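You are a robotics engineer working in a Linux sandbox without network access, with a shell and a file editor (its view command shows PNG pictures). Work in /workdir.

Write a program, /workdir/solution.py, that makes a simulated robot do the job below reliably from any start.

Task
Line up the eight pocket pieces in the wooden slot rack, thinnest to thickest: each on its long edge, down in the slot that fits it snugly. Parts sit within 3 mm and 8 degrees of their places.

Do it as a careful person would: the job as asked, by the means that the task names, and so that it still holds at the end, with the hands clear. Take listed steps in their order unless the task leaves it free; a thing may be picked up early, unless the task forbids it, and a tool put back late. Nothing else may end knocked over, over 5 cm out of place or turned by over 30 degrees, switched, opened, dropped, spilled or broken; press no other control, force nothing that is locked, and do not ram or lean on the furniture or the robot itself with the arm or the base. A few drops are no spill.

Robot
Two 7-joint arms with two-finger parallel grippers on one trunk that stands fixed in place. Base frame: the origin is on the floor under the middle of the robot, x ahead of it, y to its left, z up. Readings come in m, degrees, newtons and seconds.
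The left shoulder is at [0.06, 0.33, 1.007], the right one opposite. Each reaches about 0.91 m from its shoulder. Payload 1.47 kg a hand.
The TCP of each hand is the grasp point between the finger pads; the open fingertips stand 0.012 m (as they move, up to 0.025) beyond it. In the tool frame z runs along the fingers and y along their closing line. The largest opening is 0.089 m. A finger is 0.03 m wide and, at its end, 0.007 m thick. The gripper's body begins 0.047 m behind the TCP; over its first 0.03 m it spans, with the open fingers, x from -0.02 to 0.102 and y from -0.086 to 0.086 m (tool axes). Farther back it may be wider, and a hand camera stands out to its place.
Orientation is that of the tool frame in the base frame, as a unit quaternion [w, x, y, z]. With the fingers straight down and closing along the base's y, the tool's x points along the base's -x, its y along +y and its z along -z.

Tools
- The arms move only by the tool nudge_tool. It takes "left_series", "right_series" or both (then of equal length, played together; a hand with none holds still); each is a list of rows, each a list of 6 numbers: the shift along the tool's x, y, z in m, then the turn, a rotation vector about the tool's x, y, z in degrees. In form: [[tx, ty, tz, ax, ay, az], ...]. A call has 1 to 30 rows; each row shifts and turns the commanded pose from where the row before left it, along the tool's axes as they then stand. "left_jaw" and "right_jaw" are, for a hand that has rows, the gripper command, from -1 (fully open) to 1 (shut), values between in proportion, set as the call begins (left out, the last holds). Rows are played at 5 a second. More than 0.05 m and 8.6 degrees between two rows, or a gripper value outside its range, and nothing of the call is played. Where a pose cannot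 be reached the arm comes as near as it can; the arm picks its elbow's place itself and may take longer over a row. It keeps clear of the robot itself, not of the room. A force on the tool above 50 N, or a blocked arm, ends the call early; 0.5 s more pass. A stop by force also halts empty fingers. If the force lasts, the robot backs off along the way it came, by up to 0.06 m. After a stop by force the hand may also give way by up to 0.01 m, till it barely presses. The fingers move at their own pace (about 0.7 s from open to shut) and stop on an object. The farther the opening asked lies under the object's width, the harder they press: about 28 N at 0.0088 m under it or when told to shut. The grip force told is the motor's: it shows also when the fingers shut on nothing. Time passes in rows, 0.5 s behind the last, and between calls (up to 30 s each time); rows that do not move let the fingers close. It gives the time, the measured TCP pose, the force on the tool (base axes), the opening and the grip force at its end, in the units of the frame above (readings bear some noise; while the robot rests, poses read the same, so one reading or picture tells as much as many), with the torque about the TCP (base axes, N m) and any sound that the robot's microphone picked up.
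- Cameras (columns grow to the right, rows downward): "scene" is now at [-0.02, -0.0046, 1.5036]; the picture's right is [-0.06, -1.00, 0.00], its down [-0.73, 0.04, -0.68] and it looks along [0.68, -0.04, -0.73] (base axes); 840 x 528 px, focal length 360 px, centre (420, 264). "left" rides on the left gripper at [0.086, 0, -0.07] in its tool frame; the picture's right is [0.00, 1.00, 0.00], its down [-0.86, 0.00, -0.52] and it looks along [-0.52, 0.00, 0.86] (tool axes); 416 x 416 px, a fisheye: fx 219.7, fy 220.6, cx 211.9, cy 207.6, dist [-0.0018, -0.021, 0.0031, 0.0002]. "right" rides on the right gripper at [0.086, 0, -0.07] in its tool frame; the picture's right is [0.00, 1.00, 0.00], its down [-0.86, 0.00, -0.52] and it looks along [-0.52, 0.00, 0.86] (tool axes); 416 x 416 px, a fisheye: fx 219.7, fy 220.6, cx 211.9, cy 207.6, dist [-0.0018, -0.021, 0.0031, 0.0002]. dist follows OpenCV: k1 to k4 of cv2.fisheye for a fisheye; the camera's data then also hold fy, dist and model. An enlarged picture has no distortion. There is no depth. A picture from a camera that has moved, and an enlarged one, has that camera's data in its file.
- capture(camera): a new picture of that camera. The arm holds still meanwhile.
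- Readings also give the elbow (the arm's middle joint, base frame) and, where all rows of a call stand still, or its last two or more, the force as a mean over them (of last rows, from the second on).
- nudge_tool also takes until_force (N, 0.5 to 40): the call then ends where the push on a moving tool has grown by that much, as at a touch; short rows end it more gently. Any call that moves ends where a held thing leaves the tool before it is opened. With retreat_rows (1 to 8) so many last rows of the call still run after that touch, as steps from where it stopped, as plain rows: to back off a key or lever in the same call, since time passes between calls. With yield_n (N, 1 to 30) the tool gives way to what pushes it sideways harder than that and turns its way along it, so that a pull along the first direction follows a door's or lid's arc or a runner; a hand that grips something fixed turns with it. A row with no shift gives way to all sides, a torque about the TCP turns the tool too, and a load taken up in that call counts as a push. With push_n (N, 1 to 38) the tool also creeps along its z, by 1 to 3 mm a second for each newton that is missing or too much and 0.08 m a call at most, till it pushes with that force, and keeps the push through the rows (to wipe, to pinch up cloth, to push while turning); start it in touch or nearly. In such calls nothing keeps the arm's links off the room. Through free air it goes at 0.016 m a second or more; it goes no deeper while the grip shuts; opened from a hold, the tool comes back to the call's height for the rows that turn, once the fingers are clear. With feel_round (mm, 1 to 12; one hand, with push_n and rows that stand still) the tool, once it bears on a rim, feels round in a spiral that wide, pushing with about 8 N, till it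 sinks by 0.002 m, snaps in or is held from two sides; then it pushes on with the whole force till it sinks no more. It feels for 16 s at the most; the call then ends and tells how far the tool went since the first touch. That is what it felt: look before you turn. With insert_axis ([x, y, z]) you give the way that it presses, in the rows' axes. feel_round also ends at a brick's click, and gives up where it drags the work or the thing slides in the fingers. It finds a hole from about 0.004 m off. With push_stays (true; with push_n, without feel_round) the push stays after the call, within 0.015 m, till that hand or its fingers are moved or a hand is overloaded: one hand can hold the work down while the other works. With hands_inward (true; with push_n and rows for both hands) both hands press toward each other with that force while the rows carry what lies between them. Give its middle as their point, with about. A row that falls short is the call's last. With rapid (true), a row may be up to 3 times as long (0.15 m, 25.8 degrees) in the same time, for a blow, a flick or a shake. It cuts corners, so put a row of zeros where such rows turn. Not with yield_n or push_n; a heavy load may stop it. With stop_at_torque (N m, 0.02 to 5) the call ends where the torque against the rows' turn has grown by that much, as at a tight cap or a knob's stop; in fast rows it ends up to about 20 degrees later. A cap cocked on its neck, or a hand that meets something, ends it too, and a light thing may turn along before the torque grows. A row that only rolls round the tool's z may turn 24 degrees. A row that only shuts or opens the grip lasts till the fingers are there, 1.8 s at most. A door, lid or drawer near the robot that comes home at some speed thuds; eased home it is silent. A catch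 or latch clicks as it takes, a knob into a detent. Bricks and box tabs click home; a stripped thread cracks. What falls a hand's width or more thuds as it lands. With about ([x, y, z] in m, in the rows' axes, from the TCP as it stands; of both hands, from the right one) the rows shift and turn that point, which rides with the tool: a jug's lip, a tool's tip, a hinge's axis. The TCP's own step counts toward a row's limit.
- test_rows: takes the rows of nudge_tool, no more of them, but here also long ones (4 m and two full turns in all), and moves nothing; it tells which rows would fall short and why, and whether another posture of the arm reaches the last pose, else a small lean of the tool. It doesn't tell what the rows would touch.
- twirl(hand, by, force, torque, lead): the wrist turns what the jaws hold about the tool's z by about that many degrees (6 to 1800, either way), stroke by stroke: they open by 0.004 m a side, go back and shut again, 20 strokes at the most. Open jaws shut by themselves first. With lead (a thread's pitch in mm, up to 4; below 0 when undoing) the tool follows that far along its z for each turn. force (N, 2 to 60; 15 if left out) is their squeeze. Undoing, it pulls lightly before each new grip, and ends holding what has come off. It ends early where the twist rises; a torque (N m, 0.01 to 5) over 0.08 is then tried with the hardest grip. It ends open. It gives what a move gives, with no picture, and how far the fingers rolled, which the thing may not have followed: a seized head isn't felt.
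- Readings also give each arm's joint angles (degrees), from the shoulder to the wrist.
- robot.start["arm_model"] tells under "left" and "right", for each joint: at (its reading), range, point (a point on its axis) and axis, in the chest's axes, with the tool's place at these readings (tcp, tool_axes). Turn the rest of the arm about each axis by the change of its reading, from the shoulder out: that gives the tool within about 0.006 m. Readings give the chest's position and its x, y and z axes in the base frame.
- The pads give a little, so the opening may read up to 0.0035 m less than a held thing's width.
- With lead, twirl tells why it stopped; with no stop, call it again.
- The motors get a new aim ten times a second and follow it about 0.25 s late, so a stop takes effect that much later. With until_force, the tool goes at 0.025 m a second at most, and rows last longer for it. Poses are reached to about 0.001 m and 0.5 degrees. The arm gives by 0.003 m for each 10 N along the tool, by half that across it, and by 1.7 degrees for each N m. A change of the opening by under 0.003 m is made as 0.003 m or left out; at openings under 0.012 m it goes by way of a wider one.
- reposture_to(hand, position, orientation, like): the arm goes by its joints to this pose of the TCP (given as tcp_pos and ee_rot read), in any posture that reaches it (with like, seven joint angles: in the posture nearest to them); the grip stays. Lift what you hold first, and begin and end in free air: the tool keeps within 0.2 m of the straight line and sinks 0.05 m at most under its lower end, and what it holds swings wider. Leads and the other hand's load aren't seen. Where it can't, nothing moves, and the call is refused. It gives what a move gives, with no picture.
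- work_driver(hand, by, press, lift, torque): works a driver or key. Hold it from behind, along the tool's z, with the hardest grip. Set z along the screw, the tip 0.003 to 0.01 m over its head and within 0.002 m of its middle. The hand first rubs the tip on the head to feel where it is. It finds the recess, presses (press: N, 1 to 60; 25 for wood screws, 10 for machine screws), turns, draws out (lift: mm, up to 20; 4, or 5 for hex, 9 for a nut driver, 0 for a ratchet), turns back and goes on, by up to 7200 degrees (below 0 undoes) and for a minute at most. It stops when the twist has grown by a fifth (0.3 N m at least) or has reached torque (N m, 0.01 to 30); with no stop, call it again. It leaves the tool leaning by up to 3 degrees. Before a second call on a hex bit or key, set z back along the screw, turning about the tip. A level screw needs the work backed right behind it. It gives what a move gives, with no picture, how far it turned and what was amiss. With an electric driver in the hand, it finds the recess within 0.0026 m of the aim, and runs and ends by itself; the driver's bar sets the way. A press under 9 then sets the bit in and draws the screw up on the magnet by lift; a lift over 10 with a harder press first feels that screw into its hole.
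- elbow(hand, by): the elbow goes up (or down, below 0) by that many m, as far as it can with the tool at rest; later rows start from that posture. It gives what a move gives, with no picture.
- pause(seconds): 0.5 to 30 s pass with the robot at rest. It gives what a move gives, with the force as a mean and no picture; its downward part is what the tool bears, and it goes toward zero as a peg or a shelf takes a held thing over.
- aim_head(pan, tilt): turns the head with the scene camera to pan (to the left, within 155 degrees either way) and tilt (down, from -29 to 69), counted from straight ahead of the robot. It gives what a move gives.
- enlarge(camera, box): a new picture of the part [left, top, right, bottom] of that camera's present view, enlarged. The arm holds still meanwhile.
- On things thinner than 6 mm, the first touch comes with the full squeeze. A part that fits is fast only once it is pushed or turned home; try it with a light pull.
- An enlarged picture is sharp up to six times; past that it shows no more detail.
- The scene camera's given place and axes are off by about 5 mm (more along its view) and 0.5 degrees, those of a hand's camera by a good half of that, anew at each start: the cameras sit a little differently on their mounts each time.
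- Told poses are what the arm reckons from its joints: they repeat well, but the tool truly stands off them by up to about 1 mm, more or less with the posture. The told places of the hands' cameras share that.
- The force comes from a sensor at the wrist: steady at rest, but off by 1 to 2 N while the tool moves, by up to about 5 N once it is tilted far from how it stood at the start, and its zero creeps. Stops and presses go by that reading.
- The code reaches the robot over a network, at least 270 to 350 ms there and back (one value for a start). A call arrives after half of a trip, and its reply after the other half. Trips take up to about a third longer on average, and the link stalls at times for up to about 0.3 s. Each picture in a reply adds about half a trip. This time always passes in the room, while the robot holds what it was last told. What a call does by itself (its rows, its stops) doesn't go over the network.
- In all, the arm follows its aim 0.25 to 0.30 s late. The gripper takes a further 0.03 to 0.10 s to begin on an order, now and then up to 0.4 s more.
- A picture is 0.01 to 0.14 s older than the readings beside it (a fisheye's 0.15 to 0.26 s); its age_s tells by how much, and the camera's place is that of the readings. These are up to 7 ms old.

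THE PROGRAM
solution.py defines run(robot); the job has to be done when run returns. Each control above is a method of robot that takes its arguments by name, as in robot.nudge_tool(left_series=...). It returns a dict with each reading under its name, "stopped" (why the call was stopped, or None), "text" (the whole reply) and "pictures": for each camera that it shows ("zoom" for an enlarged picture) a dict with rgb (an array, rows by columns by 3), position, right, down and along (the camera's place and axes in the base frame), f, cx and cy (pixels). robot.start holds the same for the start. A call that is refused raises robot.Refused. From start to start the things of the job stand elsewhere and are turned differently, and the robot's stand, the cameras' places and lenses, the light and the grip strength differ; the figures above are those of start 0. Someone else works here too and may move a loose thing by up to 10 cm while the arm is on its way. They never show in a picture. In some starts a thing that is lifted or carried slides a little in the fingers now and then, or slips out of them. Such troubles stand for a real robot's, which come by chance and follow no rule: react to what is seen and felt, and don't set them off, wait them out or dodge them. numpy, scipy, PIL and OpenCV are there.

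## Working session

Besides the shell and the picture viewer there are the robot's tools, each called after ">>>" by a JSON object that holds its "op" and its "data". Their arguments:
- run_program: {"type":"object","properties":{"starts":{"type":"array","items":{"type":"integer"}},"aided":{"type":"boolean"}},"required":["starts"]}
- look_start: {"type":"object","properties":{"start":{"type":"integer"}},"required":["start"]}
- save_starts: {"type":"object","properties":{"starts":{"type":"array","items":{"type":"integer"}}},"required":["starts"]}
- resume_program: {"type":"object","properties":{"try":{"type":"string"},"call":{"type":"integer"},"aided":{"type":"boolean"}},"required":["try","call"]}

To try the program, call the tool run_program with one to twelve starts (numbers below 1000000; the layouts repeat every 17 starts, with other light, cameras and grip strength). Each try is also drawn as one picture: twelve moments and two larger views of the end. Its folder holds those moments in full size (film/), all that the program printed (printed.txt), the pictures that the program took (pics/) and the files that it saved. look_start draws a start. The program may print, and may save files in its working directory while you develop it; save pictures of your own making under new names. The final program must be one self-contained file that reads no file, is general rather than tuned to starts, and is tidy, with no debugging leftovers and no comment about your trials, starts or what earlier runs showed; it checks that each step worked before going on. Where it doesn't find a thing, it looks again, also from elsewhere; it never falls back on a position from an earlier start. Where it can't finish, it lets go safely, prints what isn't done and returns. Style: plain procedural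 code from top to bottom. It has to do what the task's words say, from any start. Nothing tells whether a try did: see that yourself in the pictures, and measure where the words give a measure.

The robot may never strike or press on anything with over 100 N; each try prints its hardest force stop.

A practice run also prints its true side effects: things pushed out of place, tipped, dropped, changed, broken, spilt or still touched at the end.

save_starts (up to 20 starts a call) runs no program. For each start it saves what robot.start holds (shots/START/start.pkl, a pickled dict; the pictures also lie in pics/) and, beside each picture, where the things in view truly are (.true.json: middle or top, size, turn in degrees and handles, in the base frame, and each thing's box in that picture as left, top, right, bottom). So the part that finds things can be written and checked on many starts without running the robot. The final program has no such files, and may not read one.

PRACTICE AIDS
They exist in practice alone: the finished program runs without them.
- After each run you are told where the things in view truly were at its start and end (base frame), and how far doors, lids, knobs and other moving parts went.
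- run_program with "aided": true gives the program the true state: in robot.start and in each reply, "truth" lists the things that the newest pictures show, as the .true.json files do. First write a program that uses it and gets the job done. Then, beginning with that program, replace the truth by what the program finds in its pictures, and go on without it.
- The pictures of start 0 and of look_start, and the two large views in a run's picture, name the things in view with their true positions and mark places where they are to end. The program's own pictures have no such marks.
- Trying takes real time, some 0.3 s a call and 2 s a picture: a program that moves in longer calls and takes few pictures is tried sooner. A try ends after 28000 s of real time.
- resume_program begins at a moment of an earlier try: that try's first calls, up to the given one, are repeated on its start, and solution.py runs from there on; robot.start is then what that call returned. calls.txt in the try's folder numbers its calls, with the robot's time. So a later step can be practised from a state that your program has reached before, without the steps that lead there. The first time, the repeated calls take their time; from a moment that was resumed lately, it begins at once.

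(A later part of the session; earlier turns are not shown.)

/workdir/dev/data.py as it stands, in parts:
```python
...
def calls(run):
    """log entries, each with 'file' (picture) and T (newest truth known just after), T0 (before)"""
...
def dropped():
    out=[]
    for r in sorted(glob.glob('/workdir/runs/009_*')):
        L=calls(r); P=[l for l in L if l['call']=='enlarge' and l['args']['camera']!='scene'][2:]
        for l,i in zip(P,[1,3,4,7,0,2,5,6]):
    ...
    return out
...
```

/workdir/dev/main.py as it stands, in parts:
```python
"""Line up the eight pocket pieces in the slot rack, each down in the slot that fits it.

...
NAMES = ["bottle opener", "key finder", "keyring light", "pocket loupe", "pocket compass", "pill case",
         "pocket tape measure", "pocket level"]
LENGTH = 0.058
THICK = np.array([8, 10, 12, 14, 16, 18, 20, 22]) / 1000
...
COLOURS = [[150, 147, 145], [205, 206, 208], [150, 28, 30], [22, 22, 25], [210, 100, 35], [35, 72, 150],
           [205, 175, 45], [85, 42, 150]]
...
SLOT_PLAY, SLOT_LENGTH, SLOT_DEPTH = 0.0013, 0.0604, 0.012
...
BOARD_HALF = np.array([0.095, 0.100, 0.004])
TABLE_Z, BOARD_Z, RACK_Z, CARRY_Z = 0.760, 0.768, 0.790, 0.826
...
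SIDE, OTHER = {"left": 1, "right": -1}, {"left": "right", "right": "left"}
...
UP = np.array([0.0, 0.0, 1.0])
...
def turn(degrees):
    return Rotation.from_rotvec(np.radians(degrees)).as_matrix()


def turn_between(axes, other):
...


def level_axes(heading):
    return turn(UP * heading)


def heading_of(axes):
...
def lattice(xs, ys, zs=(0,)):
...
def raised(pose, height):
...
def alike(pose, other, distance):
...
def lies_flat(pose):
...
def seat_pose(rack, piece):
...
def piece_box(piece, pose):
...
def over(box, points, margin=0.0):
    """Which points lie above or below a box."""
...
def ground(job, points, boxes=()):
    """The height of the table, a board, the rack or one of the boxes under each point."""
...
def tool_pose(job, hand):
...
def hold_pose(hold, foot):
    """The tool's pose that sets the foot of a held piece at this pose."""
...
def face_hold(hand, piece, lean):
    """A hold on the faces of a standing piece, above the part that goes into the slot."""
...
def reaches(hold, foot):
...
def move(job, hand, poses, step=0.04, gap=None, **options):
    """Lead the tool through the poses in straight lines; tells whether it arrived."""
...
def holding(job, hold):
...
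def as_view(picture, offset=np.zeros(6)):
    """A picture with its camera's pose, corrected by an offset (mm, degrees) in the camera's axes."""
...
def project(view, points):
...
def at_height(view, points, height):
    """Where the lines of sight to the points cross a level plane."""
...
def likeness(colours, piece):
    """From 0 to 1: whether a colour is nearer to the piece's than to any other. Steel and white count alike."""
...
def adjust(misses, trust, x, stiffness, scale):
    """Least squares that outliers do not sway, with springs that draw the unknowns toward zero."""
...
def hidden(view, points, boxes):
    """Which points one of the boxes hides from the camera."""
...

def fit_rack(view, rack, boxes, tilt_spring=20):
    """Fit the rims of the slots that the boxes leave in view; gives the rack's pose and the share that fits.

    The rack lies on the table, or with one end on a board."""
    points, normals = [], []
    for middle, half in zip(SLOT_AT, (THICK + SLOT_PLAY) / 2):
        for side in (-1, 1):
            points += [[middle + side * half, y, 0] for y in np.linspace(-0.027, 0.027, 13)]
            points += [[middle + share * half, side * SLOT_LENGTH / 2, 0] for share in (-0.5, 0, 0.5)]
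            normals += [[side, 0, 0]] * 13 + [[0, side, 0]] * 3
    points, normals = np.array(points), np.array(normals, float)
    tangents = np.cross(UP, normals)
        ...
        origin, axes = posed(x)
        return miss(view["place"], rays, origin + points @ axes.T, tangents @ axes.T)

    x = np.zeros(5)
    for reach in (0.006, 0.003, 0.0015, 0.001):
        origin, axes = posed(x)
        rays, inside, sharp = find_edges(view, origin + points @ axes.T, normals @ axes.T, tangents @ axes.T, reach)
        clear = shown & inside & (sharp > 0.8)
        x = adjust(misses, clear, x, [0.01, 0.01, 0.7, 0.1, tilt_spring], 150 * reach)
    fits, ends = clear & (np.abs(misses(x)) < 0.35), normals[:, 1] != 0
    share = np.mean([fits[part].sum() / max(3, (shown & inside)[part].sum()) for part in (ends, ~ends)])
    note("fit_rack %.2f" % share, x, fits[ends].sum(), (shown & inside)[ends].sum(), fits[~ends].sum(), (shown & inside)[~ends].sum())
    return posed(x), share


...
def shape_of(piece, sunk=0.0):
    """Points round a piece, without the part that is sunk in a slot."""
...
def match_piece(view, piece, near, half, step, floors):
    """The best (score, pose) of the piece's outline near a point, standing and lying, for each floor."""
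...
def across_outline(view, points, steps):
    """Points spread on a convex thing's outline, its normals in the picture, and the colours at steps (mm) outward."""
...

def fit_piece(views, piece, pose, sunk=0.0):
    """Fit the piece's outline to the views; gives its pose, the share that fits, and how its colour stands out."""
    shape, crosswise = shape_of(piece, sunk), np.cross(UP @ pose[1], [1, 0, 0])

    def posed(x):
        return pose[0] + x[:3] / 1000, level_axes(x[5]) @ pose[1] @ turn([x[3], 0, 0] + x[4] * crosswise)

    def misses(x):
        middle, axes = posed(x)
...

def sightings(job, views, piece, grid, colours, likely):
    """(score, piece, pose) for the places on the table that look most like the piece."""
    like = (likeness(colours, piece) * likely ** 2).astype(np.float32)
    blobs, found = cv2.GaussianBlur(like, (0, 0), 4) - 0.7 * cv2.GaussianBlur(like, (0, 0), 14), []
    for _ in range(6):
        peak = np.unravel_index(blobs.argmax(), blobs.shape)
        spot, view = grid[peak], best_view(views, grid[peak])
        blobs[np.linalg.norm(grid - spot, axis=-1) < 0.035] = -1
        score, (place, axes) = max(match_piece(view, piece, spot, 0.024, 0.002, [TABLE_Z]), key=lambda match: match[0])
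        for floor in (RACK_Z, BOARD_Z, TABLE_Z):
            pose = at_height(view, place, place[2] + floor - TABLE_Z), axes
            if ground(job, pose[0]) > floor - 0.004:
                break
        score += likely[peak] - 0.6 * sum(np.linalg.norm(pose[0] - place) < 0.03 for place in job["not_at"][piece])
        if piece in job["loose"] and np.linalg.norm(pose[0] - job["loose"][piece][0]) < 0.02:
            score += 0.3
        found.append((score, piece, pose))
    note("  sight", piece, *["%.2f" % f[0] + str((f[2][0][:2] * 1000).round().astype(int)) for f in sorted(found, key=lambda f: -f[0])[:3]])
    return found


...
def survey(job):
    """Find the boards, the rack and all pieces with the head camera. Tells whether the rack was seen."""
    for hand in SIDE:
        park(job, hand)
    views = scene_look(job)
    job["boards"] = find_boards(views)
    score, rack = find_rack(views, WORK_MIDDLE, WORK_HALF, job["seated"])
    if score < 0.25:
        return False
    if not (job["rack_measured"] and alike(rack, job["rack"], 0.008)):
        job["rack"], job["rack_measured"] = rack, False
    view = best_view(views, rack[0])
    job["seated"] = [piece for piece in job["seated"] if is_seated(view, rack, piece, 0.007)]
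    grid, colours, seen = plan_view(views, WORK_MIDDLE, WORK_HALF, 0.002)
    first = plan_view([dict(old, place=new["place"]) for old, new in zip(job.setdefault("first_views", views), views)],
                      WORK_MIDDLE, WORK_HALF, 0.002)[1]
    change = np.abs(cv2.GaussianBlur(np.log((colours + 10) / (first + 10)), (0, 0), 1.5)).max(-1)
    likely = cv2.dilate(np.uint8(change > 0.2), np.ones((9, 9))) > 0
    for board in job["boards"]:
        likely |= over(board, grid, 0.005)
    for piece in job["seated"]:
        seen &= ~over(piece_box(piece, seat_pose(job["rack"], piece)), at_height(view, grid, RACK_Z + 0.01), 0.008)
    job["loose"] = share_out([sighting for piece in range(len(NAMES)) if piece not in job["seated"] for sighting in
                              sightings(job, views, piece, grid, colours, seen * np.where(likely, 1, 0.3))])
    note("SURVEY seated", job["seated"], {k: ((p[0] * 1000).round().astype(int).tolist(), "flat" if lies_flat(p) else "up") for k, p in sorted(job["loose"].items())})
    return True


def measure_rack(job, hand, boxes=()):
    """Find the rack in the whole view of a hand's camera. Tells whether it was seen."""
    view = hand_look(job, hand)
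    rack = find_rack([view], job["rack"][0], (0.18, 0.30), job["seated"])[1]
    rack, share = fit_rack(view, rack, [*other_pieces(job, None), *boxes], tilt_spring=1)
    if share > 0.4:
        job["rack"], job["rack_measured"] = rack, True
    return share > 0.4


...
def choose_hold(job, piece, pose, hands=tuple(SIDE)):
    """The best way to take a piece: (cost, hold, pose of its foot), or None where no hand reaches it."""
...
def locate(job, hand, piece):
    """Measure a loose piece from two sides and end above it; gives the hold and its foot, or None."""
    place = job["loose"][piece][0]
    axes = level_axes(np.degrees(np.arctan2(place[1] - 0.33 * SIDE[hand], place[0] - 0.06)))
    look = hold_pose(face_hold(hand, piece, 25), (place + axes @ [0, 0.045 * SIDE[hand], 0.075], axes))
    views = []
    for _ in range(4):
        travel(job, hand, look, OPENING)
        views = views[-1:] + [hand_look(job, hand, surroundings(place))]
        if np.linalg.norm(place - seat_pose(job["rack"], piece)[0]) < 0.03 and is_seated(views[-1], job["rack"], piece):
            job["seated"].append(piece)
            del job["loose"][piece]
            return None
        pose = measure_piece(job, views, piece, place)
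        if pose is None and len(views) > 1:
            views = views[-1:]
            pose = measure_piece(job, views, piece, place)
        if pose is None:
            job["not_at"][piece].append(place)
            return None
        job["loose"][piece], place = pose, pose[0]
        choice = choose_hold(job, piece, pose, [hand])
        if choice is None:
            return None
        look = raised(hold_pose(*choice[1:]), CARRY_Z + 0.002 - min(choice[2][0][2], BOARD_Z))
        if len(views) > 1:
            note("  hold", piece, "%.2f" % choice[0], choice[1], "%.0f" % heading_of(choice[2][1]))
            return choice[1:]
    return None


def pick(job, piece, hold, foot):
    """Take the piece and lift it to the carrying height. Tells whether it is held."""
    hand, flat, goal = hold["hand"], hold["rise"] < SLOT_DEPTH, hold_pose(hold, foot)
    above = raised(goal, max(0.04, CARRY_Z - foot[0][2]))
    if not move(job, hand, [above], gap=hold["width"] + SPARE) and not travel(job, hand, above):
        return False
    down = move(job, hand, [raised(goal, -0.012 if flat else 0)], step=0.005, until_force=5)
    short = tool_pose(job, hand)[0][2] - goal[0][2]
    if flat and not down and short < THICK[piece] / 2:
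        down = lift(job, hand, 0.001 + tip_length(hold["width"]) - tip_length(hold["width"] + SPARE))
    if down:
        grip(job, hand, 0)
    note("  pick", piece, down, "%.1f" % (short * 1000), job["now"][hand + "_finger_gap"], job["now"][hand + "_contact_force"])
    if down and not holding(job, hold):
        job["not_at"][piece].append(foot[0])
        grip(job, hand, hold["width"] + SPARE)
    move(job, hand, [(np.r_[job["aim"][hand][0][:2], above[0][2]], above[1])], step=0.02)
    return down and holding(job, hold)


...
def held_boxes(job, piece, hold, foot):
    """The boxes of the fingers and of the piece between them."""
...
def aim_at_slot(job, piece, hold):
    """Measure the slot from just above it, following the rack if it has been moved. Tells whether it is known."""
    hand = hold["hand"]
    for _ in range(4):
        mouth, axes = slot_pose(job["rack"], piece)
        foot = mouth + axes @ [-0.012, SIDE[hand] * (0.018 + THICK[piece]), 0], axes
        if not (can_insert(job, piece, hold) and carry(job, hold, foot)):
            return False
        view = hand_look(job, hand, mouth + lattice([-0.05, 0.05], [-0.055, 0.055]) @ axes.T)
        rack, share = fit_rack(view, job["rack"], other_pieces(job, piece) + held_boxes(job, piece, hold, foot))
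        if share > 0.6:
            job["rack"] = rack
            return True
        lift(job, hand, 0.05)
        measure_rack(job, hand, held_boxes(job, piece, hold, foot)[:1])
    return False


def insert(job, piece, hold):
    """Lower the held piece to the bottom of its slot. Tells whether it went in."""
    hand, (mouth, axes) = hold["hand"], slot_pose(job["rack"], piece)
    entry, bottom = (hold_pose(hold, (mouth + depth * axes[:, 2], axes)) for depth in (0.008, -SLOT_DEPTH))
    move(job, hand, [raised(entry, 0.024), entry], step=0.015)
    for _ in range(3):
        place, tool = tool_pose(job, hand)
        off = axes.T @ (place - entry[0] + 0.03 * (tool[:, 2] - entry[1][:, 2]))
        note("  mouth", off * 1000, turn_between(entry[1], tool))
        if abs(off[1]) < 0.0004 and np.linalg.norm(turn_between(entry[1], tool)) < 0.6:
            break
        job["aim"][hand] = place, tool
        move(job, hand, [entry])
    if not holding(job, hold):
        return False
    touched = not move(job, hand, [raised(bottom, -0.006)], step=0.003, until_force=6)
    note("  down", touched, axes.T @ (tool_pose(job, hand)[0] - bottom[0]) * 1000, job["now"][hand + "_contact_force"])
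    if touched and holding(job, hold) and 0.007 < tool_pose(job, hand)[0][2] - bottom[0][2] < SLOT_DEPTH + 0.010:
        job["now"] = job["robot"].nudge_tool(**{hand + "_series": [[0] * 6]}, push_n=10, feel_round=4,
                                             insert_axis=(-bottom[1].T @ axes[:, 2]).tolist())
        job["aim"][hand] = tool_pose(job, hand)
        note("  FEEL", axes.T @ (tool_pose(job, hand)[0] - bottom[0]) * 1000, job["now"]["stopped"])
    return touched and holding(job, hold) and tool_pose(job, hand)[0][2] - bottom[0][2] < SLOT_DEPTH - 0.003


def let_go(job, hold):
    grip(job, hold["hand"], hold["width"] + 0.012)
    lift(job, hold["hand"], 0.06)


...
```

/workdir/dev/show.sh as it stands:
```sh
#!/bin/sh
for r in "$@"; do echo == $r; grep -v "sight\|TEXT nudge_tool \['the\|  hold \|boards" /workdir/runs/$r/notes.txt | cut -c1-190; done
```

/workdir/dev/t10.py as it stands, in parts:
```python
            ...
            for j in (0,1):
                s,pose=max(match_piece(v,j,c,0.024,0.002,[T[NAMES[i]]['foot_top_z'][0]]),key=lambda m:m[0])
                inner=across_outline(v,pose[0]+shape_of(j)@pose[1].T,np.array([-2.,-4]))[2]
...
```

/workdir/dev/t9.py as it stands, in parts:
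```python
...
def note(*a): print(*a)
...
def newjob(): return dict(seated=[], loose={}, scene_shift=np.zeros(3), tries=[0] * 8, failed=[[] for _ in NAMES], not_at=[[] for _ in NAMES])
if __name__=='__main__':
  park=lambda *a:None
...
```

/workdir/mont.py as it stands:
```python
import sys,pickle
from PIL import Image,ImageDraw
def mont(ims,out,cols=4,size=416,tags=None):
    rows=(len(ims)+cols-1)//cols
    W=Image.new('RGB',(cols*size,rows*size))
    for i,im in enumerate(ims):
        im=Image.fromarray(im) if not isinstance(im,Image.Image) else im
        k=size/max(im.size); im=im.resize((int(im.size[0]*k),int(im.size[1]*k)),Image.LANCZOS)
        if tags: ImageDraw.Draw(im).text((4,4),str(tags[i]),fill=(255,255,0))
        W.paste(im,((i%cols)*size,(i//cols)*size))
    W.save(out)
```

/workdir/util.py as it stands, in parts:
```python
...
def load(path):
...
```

View /workdir/pics/m.png

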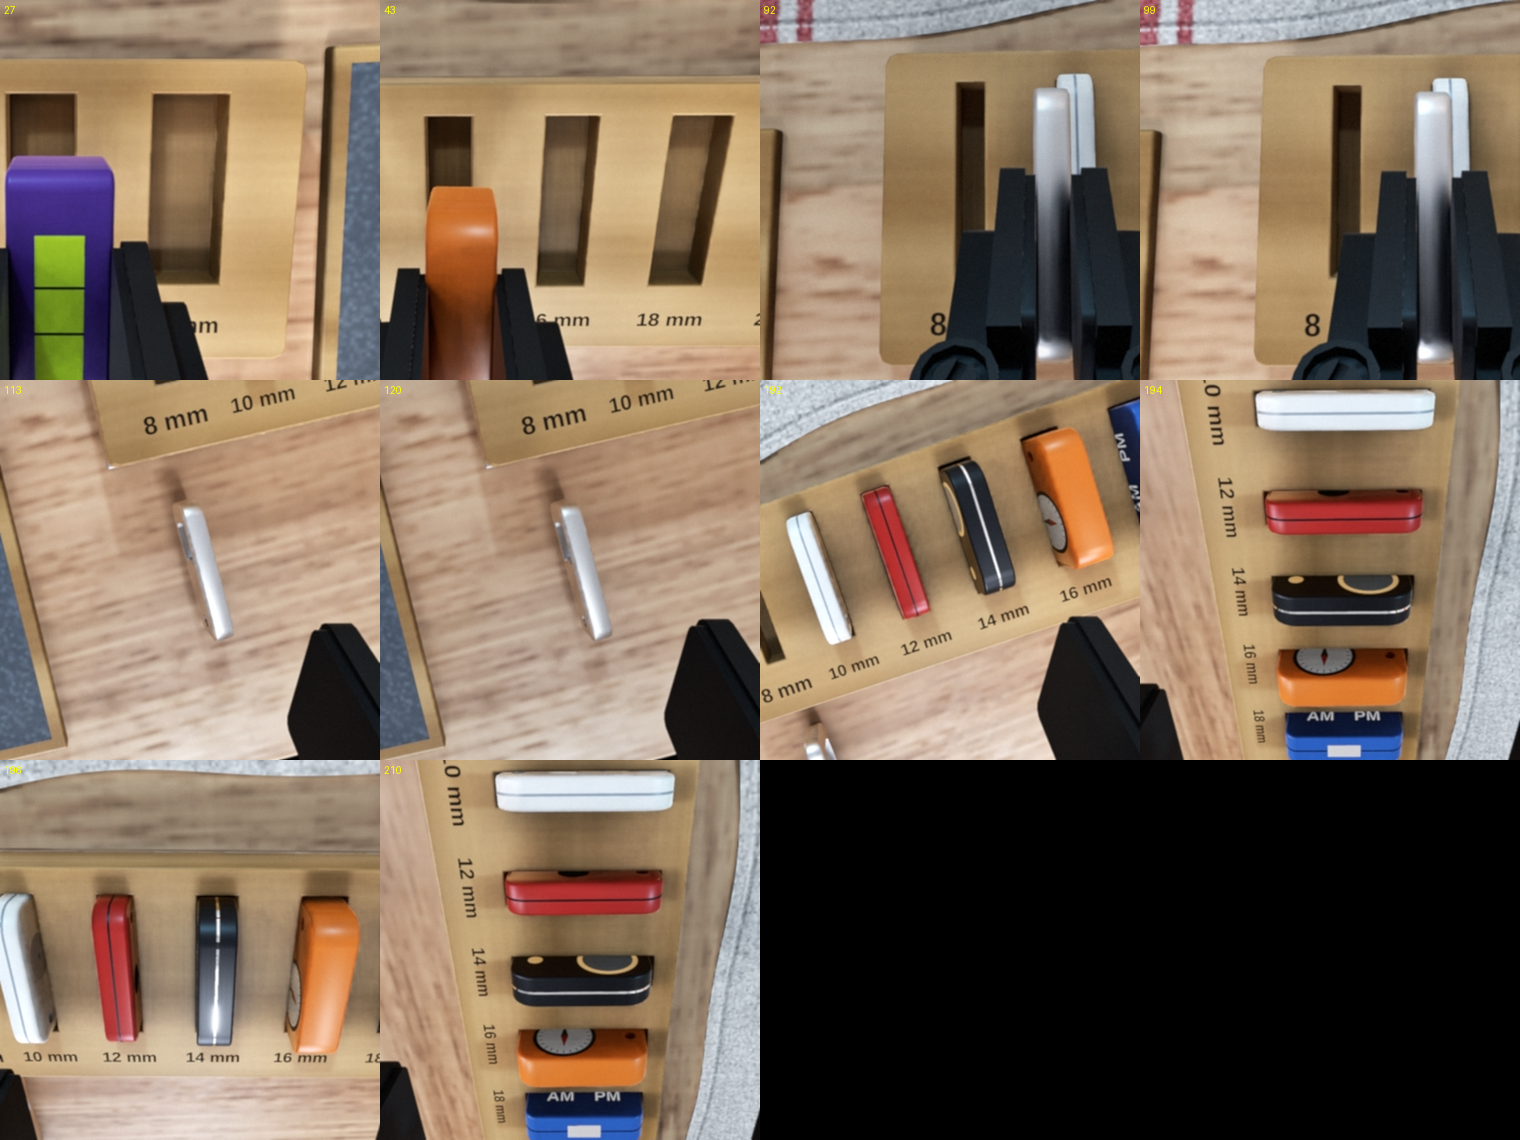

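```bash
cd /workdir/dev && python - <<'EOF'
s=open('main.py').read()
def rep(a,b,n=1):
    global s
    assert s.count(a)>=1,a
    s=s.replace(a,b)
a=s.index('def fit_piece'); b=s.index('def sightings')
s=s[:a]+'''def fit_piece(view, piece, pose, sunk=0.0):
    """Fit the piece's outline to a view, keeping its height.

    Gives its pose, the share of the outline that fits, how its colour stands out, and how much higher it seems."""
    shape, crosswise = shape_of(piece, sunk), np.cross(UP @ pose[1], [1, 0, 0])

    def posed(x):
        return pose[0] + x[:3] / 1000, level_axes(x[5]) @ pose[1] @ turn([x[3], 0, 0] + x[4] * crosswise)

    def misses(x):
        middle, axes = posed(x)
        return (project(view, middle + own @ axes.T) * normals).sum(1) - found

    x = np.zeros(6)
    for reach in (5, 3, 2, 1.5):
        (middle, axes), steps = posed(x), np.arange(-reach, reach + 0.05, 0.1)
        rim, normals, colours = across_outline(view, middle + shape @ axes.T, steps)
        slope = 10 * np.linalg.norm(gaussian_filter1d(np.log(colours + 10), 2.5, axis=1, order=1), axis=2)
        peak = (np.minimum(slope, 1 + slope / 10) * np.exp(-0.5 * (steps / reach) ** 2)).argmax(1)
        own, found = (rim - middle) @ axes, (project(view, rim) * normals).sum(1) + steps[peak]
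        trust = np.minimum(slope[np.arange(len(rim)), peak] / SHARP, 1) ** 2
        x = adjust(misses, trust, x, [0.02, 0.02, 0.5, 0.15, 0.7, 0.02], 0.4 * reach)
    fits, ends = trust * (np.abs(misses(x)) < 0.8), np.abs(own[:, 0]) > LENGTH / 2 - 0.006
    middle, axes = posed(x)
    colours = across_outline(view, middle + shape @ axes.T, np.array([-3, -1.5, 1.5, 3]))[2]
    return dict(pose=(at_height(view, middle, pose[0][2]), axes), share=(fits[ends].mean() + fits[~ends].mean()) / 2,
                contrast=likeness(colours, piece).mean(0) @ [0.5, 0.5, -0.5, -0.5], higher=x[2] / 1000)
SHARP = 0.45


def convincing(fit, piece):
    """Black hardly stands out from shadows, so the loupe is told by its outline alone."""
    return fit["share"] + fit["contrast"] > 0.8 and (fit["contrast"] > 0.15 or max(COLOURS[piece]) < 40)


def measure_piece(job, views, piece, near):
    """The piece's pose in the last view of a hand's camera, or None. An earlier view helps to tell its height."""
    floors = np.unique(ground(job, near + lattice([-0.025, 0, 0.025], [-0.025, 0, 0.025])))
    guesses = [(pose, 0.0) for _, pose in match_piece(views[-1], piece, near, 0.035, 0.0015, floors)]
    if floors[-1] > RACK_Z - 0.004:
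        place, axes = guesses[-2][0]
        place = at_height(views[-1], place, place[2] - SLOT_DEPTH / 2) - UP * SLOT_DEPTH / 2
        guesses.append(((place, axes), SLOT_DEPTH))
    best = -np.inf, None
    for pose, sunk in guesses:
        fits = [fit_piece(view, piece, pose, sunk) for view in views]
        place, axes = fits[-1]["pose"]
        afloat = abs(place[2] - np.abs(axes[2]) @ piece_box(piece, pose)[2] + sunk - ground(job, place)) > 0.005
        score = np.mean([fit["share"] + 0.3 * fit["contrast"] - 20 * abs(fit["higher"]) for fit in fits])
        score -= 0.1 * afloat + 30 * min(np.linalg.norm(fits[0]["pose"][0] - place), 0.005)
        if score > best[0]:
            best = score, fits[-1]
    fit = best[1]
    note("  measure", piece, len(views), "%.2f %.2f %.1f" % (fit["share"], fit["contrast"], fit["higher"] * 1000), fit["pose"][0] * 1000, "flat" if lies_flat(fit["pose"]) else "up", "%.0f" % heading_of(fit["pose"][1]))
    taken = any(alike(fit["pose"], (seat_pose(job["rack"], other)[0], fit["pose"][1]), 0.008) for other in job["seated"])
    return fit["pose"] if convincing(fit, piece) and not (taken and fit["share"] > 0.6 > fit["contrast"]) else None


def is_seated(view, rack, piece, tolerance=0.003):
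    seat = seat_pose(rack, piece)
    fit = fit_piece(view, piece, seat, SLOT_DEPTH)
    note("  seated?", piece, "%.2f %.2f %.1f" % (fit["share"], fit["contrast"], fit["higher"] * 1000), seat[1].T @ (fit["pose"][0] - seat[0]) * 1000, turn_between(seat[1], fit["pose"][1]))
    return convincing(fit, piece) and np.linalg.norm(fit["pose"][0] - seat[0]) < tolerance and fit["higher"] < 0.0055


'''+s[b:]
rep('''    taken = any(alike(fit["pose"], (seat_pose(job["rack"], other)[0], fit["pose"][1]), 0.008) for other in job["seated"])
    return fit["pose"] if convincing(fit, piece) and not (taken and fit["share"] > 0.6 > fit["contrast"]) else None
''','''    taken = any(np.linalg.norm(fit["pose"][0] - seat_pose(job["rack"], other)[0]) < 0.014 for other in job["seated"])
    return fit["pose"] if convincing(fit, piece) and not taken else None
''')
a=s.index('        pose = measure_piece(job, views, piece, place)\n        if pose is None and'); b=s.index('def pick(')
s=s[:a]+'''        pose = measure_piece(job, views, piece, place)
        if pose is None:
            job["not_at"][piece].append(place)
            return None
        steady = len(views) > 1 and np.linalg.norm(pose[0] - place) < 0.012
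        job["loose"][piece], place = pose, pose[0]
        choice = choose_hold(job, piece, pose, [hand])
        if choice is None or steady:
            note("  hold", piece, choice and ("%.2f" % choice[0], choice[1], "%.0f" % heading_of(choice[2][1])))
            return choice and choice[1:]
        look = raised(hold_pose(*choice[1:]), CARRY_Z - min(choice[2][0][2], BOARD_Z))
    return None


'''+s[b:]
rep('''    look = hold_pose(face_hold(hand, piece, 25), (place + axes @ [0, 0.045 * SIDE[hand], 0.075], axes))
''','''    foot = place + axes @ [0, 0.045 * SIDE[hand], 0.075], axes
    hold = face_hold(hand, piece, 20)
    look = hold_pose(hold if reaches(hold, foot) else face_hold(hand, piece, 40), foot)
''')
rep('''        foot = mouth + axes @ [-0.012, SIDE[hand] * (0.018 + THICK[piece]), 0], axes
''','''        foot = mouth - (0.025 + 0.00035 * hold["lean"]) * axes[:, 0], axes
''')
rep('''mouth + lattice([-0.05, 0.05], [-0.055, 0.055]) @ axes.T)''','''mouth + lattice([-0.06, 0.05], [-0.055, 0.055]) @ axes.T)''')
rep('''def fit_rack(view, rack, boxes, tilt_spring=20):''','''def fit_rack(view, rack, boxes, springs):''')
rep('''    The rack lies on the table, or with one end on a board."""''','''    The rack lies on the table, or with one end on a board. The springs hold its height, heading and tilt."""''')
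rep('[0.01, 0.01, 0.7, 0.1, tilt_spring]','[0.01, 0.01, *springs]')
rep(', tilt_spring=1)',', [0.3, 0.1, 2])')
rep('held_boxes(job, piece, hold, foot))\n','held_boxes(job, piece, hold, foot), [1, 1, 20])\n')
rep('''    fits, ends = clear & (np.abs(misses(x)) < 0.35), normals[:, 1] != 0
''','''    pixel = 1000 * np.linalg.norm(view["place"] - rack[0] - (points[shown & inside] @ rack[1].T).mean(0)) / view["f"]
    fits, ends = clear & (np.abs(misses(x)) < max(0.35, pixel)), normals[:, 1] != 0
''')
rep('''    pixel = 1000 * np.linalg.norm(view["place"] - rack[0] - (points[shown & inside] @ rack[1].T).mean(0)) / view["f"]
''','''    pixel = 1000 * (view["place"][2] - RACK_Z) / view["f"]
''')
a=s.index('    touched = not move(job, hand, [raised(bottom'); b=s.index('def let_go')
s=s[:a]+'''    move(job, hand, [raised(bottom, -0.010)], step=0.003, until_force=6)
    note("  down", axes.T @ (tool_pose(job, hand)[0] - bottom[0]) * 1000, job["now"][hand + "_contact_force"])
    if holding(job, hold) and 0.007 < tool_pose(job, hand)[0][2] - bottom[0][2] < SLOT_DEPTH + 0.010:
        job["now"] = job["robot"].nudge_tool(**{hand + "_series": [[0] * 6]}, push_n=10, feel_round=4,
                                             insert_axis=(-bottom[1].T @ axes[:, 2]).tolist())
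        job["aim"][hand] = tool_pose(job, hand)
        note("  FEEL", axes.T @ (tool_pose(job, hand)[0] - bottom[0]) * 1000, job["now"]["stopped"])
    return holding(job, hold) and -0.007 < tool_pose(job, hand)[0][2] - bottom[0][2] < 0.0085


'''+s[b:]
rep('''        seen &= ~over(piece_box(piece, seat_pose(job["rack"], piece)), at_height(view, grid, RACK_Z + 0.01), 0.008)
''','''        middle, axes, half = piece_box(piece, seat_pose(rack, piece))
        seen &= ~hidden(view, grid.reshape(-1, 3), [(middle, axes, half + 0.002)]).reshape(seen.shape)
''')
open('main.py','w').write(s)
EOF
cat > t11.py <<'EOF'
from t9 import *
import re
def offs(run):
    out={}
    for line in open(run+'/notes.txt'):
        m=re.search(r'calib (\w+) (?:\(array\()?\[(.*?)\]',line)
        if m: out[m.group(1)]=np.array([float(v) for v in m.group(2).replace(',',' ').split()])
    return out
def truejob(run):
    L=calls(run); job=newjob()
    t=[l for l in L if 'slot rack' in l['T']][-1]['T']['slot rack']; R=level_axes(t['yaw'])
    job['rack']=np.array(t['centre'])+[0,0,.015]+R[:,1]*.0075,R
    B={}
    for l in L:
        for t in l['out'].get('truth',[]):
            if 'board' in t['name']: B[t['centre'][1]>0]=(np.array(t['centre']),level_axes(t['yaw']+90),BOARD_HALF)
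    job['boards']=list(B.values()); return job
if __name__=='__main__':
  SHARP=float(sys.argv[1]); jobs={}; rng=np.random.default_rng(0); N=[]; G=[]
  for e in dropped():
    job=jobs.get(e['run']) or jobs.setdefault(e['run'],truejob(e['run']))
    i=e['i']; t=e['T'][NAMES[i]]; v=as_view(load(e['file']),offs(e['run'])[e['hand']]); c=np.array(t['centre'])
    lines=[]; note=lambda *a:lines.append(a)
    pose=measure_piece(job,[v],i,c+[.008,-.008,0]); a=lines[0]; d=a[4]-c*1000
    if pose is None or np.linalg.norm(d)>3.5: print(e['run'][-2:],i,a[3],d,a[5],t['tilt'],t['foot_top_z'],'REJ'*(pose is None))
    else: G.append([float(x) for x in a[3].split()])
    j=int(rng.choice([k for k in range(8) if np.linalg.norm(np.array(e['T'][NAMES[k]]['centre'])-c)>0.09]))
    lines=[]; pose=measure_piece(job,[v],j,c+[.008,-.008,0])
    if pose is not None: print('   FALSE',j,'for',i,lines[0][3])
  print(len(G),np.percentile(G,[0,10,50,90,100],axis=0).T)
EOF
python t11.py 0.45
```

```text
  measure 1 1 1.00 0.96 1.3 [722.26 236.73 773.  ] flat 174Traceback (most recent call last):
  File "/workdir/dev/t11.py", line 24, in <module>
    pose=measure_piece(job,[v],i,c+[.008,-.008,0]); a=lines[0]; d=a[4]-c*1000
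                                                      ~~~~~^^^
IndexError: list index out of range
```

```bash
cd /workdir/dev && sed -i 's/^from t9 import \*/exec(open("\/workdir\/dev\/t9.py").read().split("if __name__")[0])/' t11.py && python t11.py 0.45
```

```text
34 0 0.89 0.71 0.6 [ -0.98  -2.94 -10.  ] up 1 [0.791, 0.818] 
34 6 1.00 0.94 -2.9 [ 2.45 -0.32  3.  ] flat 91 [0.79, 0.811] 
   FALSE 0 for 1 0.86 0.94 1.0
36 0 0.95 0.82 0.3 [-0.67 -0.27 -4.  ] flat 108 [0.759, 0.777] 
36 2 0.94 0.91 -1.5 [-0.17  0.45 -6.  ] flat 56 [0.759, 0.785] 
37 7 0.90 0.73 2.5 [ 0.07  0.71 -4.5 ] up 170 [0.759, 0.796] 
   FALSE 0 for 1 0.62 0.39 1.1
38 4 0.82 0.21 -0.5 [-1.15  0.73 -7.  ] flat 90 [0.76, 0.79] 
   FALSE 0 for 4 0.57 0.41 0.8
   FALSE 3 for 7 0.82 -0.00 0.8
   FALSE 1 for 0 0.76 0.60 -2.4
38 2 0.94 0.82 1.7 [ -1.31  -1.99 -11.5 ] up 0 [0.79, 0.817] 
38 5 0.86 0.82 -0.7 [0.66 1.78 5.5 ] up 90 [0.79, 0.808] 
   FALSE 3 for 6 0.94 0.03 -1.5
   FALSE 0 for 4 0.63 0.26 -1.3
   FALSE 1 for 0 0.70 0.54 -0.2
42 0 0.80 0.62 0.4 [-4.46 -1.32 -5.  ] flat 105 [0.759, 0.778] 
42 5 0.79 0.56 0.9 [-4.57  0.87  8.5 ] up 113 [0.759, 0.789] 
45 1 0.65 0.65 -0.7 [0.3  4.61 1.  ] up 38 [0.777, 0.807] 
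45 3 0.92 0.13 -1.2 [ 1.48 -1.28  5.  ] up 25 [0.774, 0.826] 
45 7 0.95 0.84 -2.7 [2.32 1.42 2.5 ] up 90 [0.79, 0.812] 
45 2 0.98 0.79 -2.9 [-0.25  3.66 -6.  ] flat 109 [0.759, 0.786] 
50 [[ 0.72  0.89  0.99  1.    1.  ]
 [ 0.15  0.51  0.83  1.    1.  ]
 [-4.7  -2.23 -1.15  0.91  2.3 ]]
```

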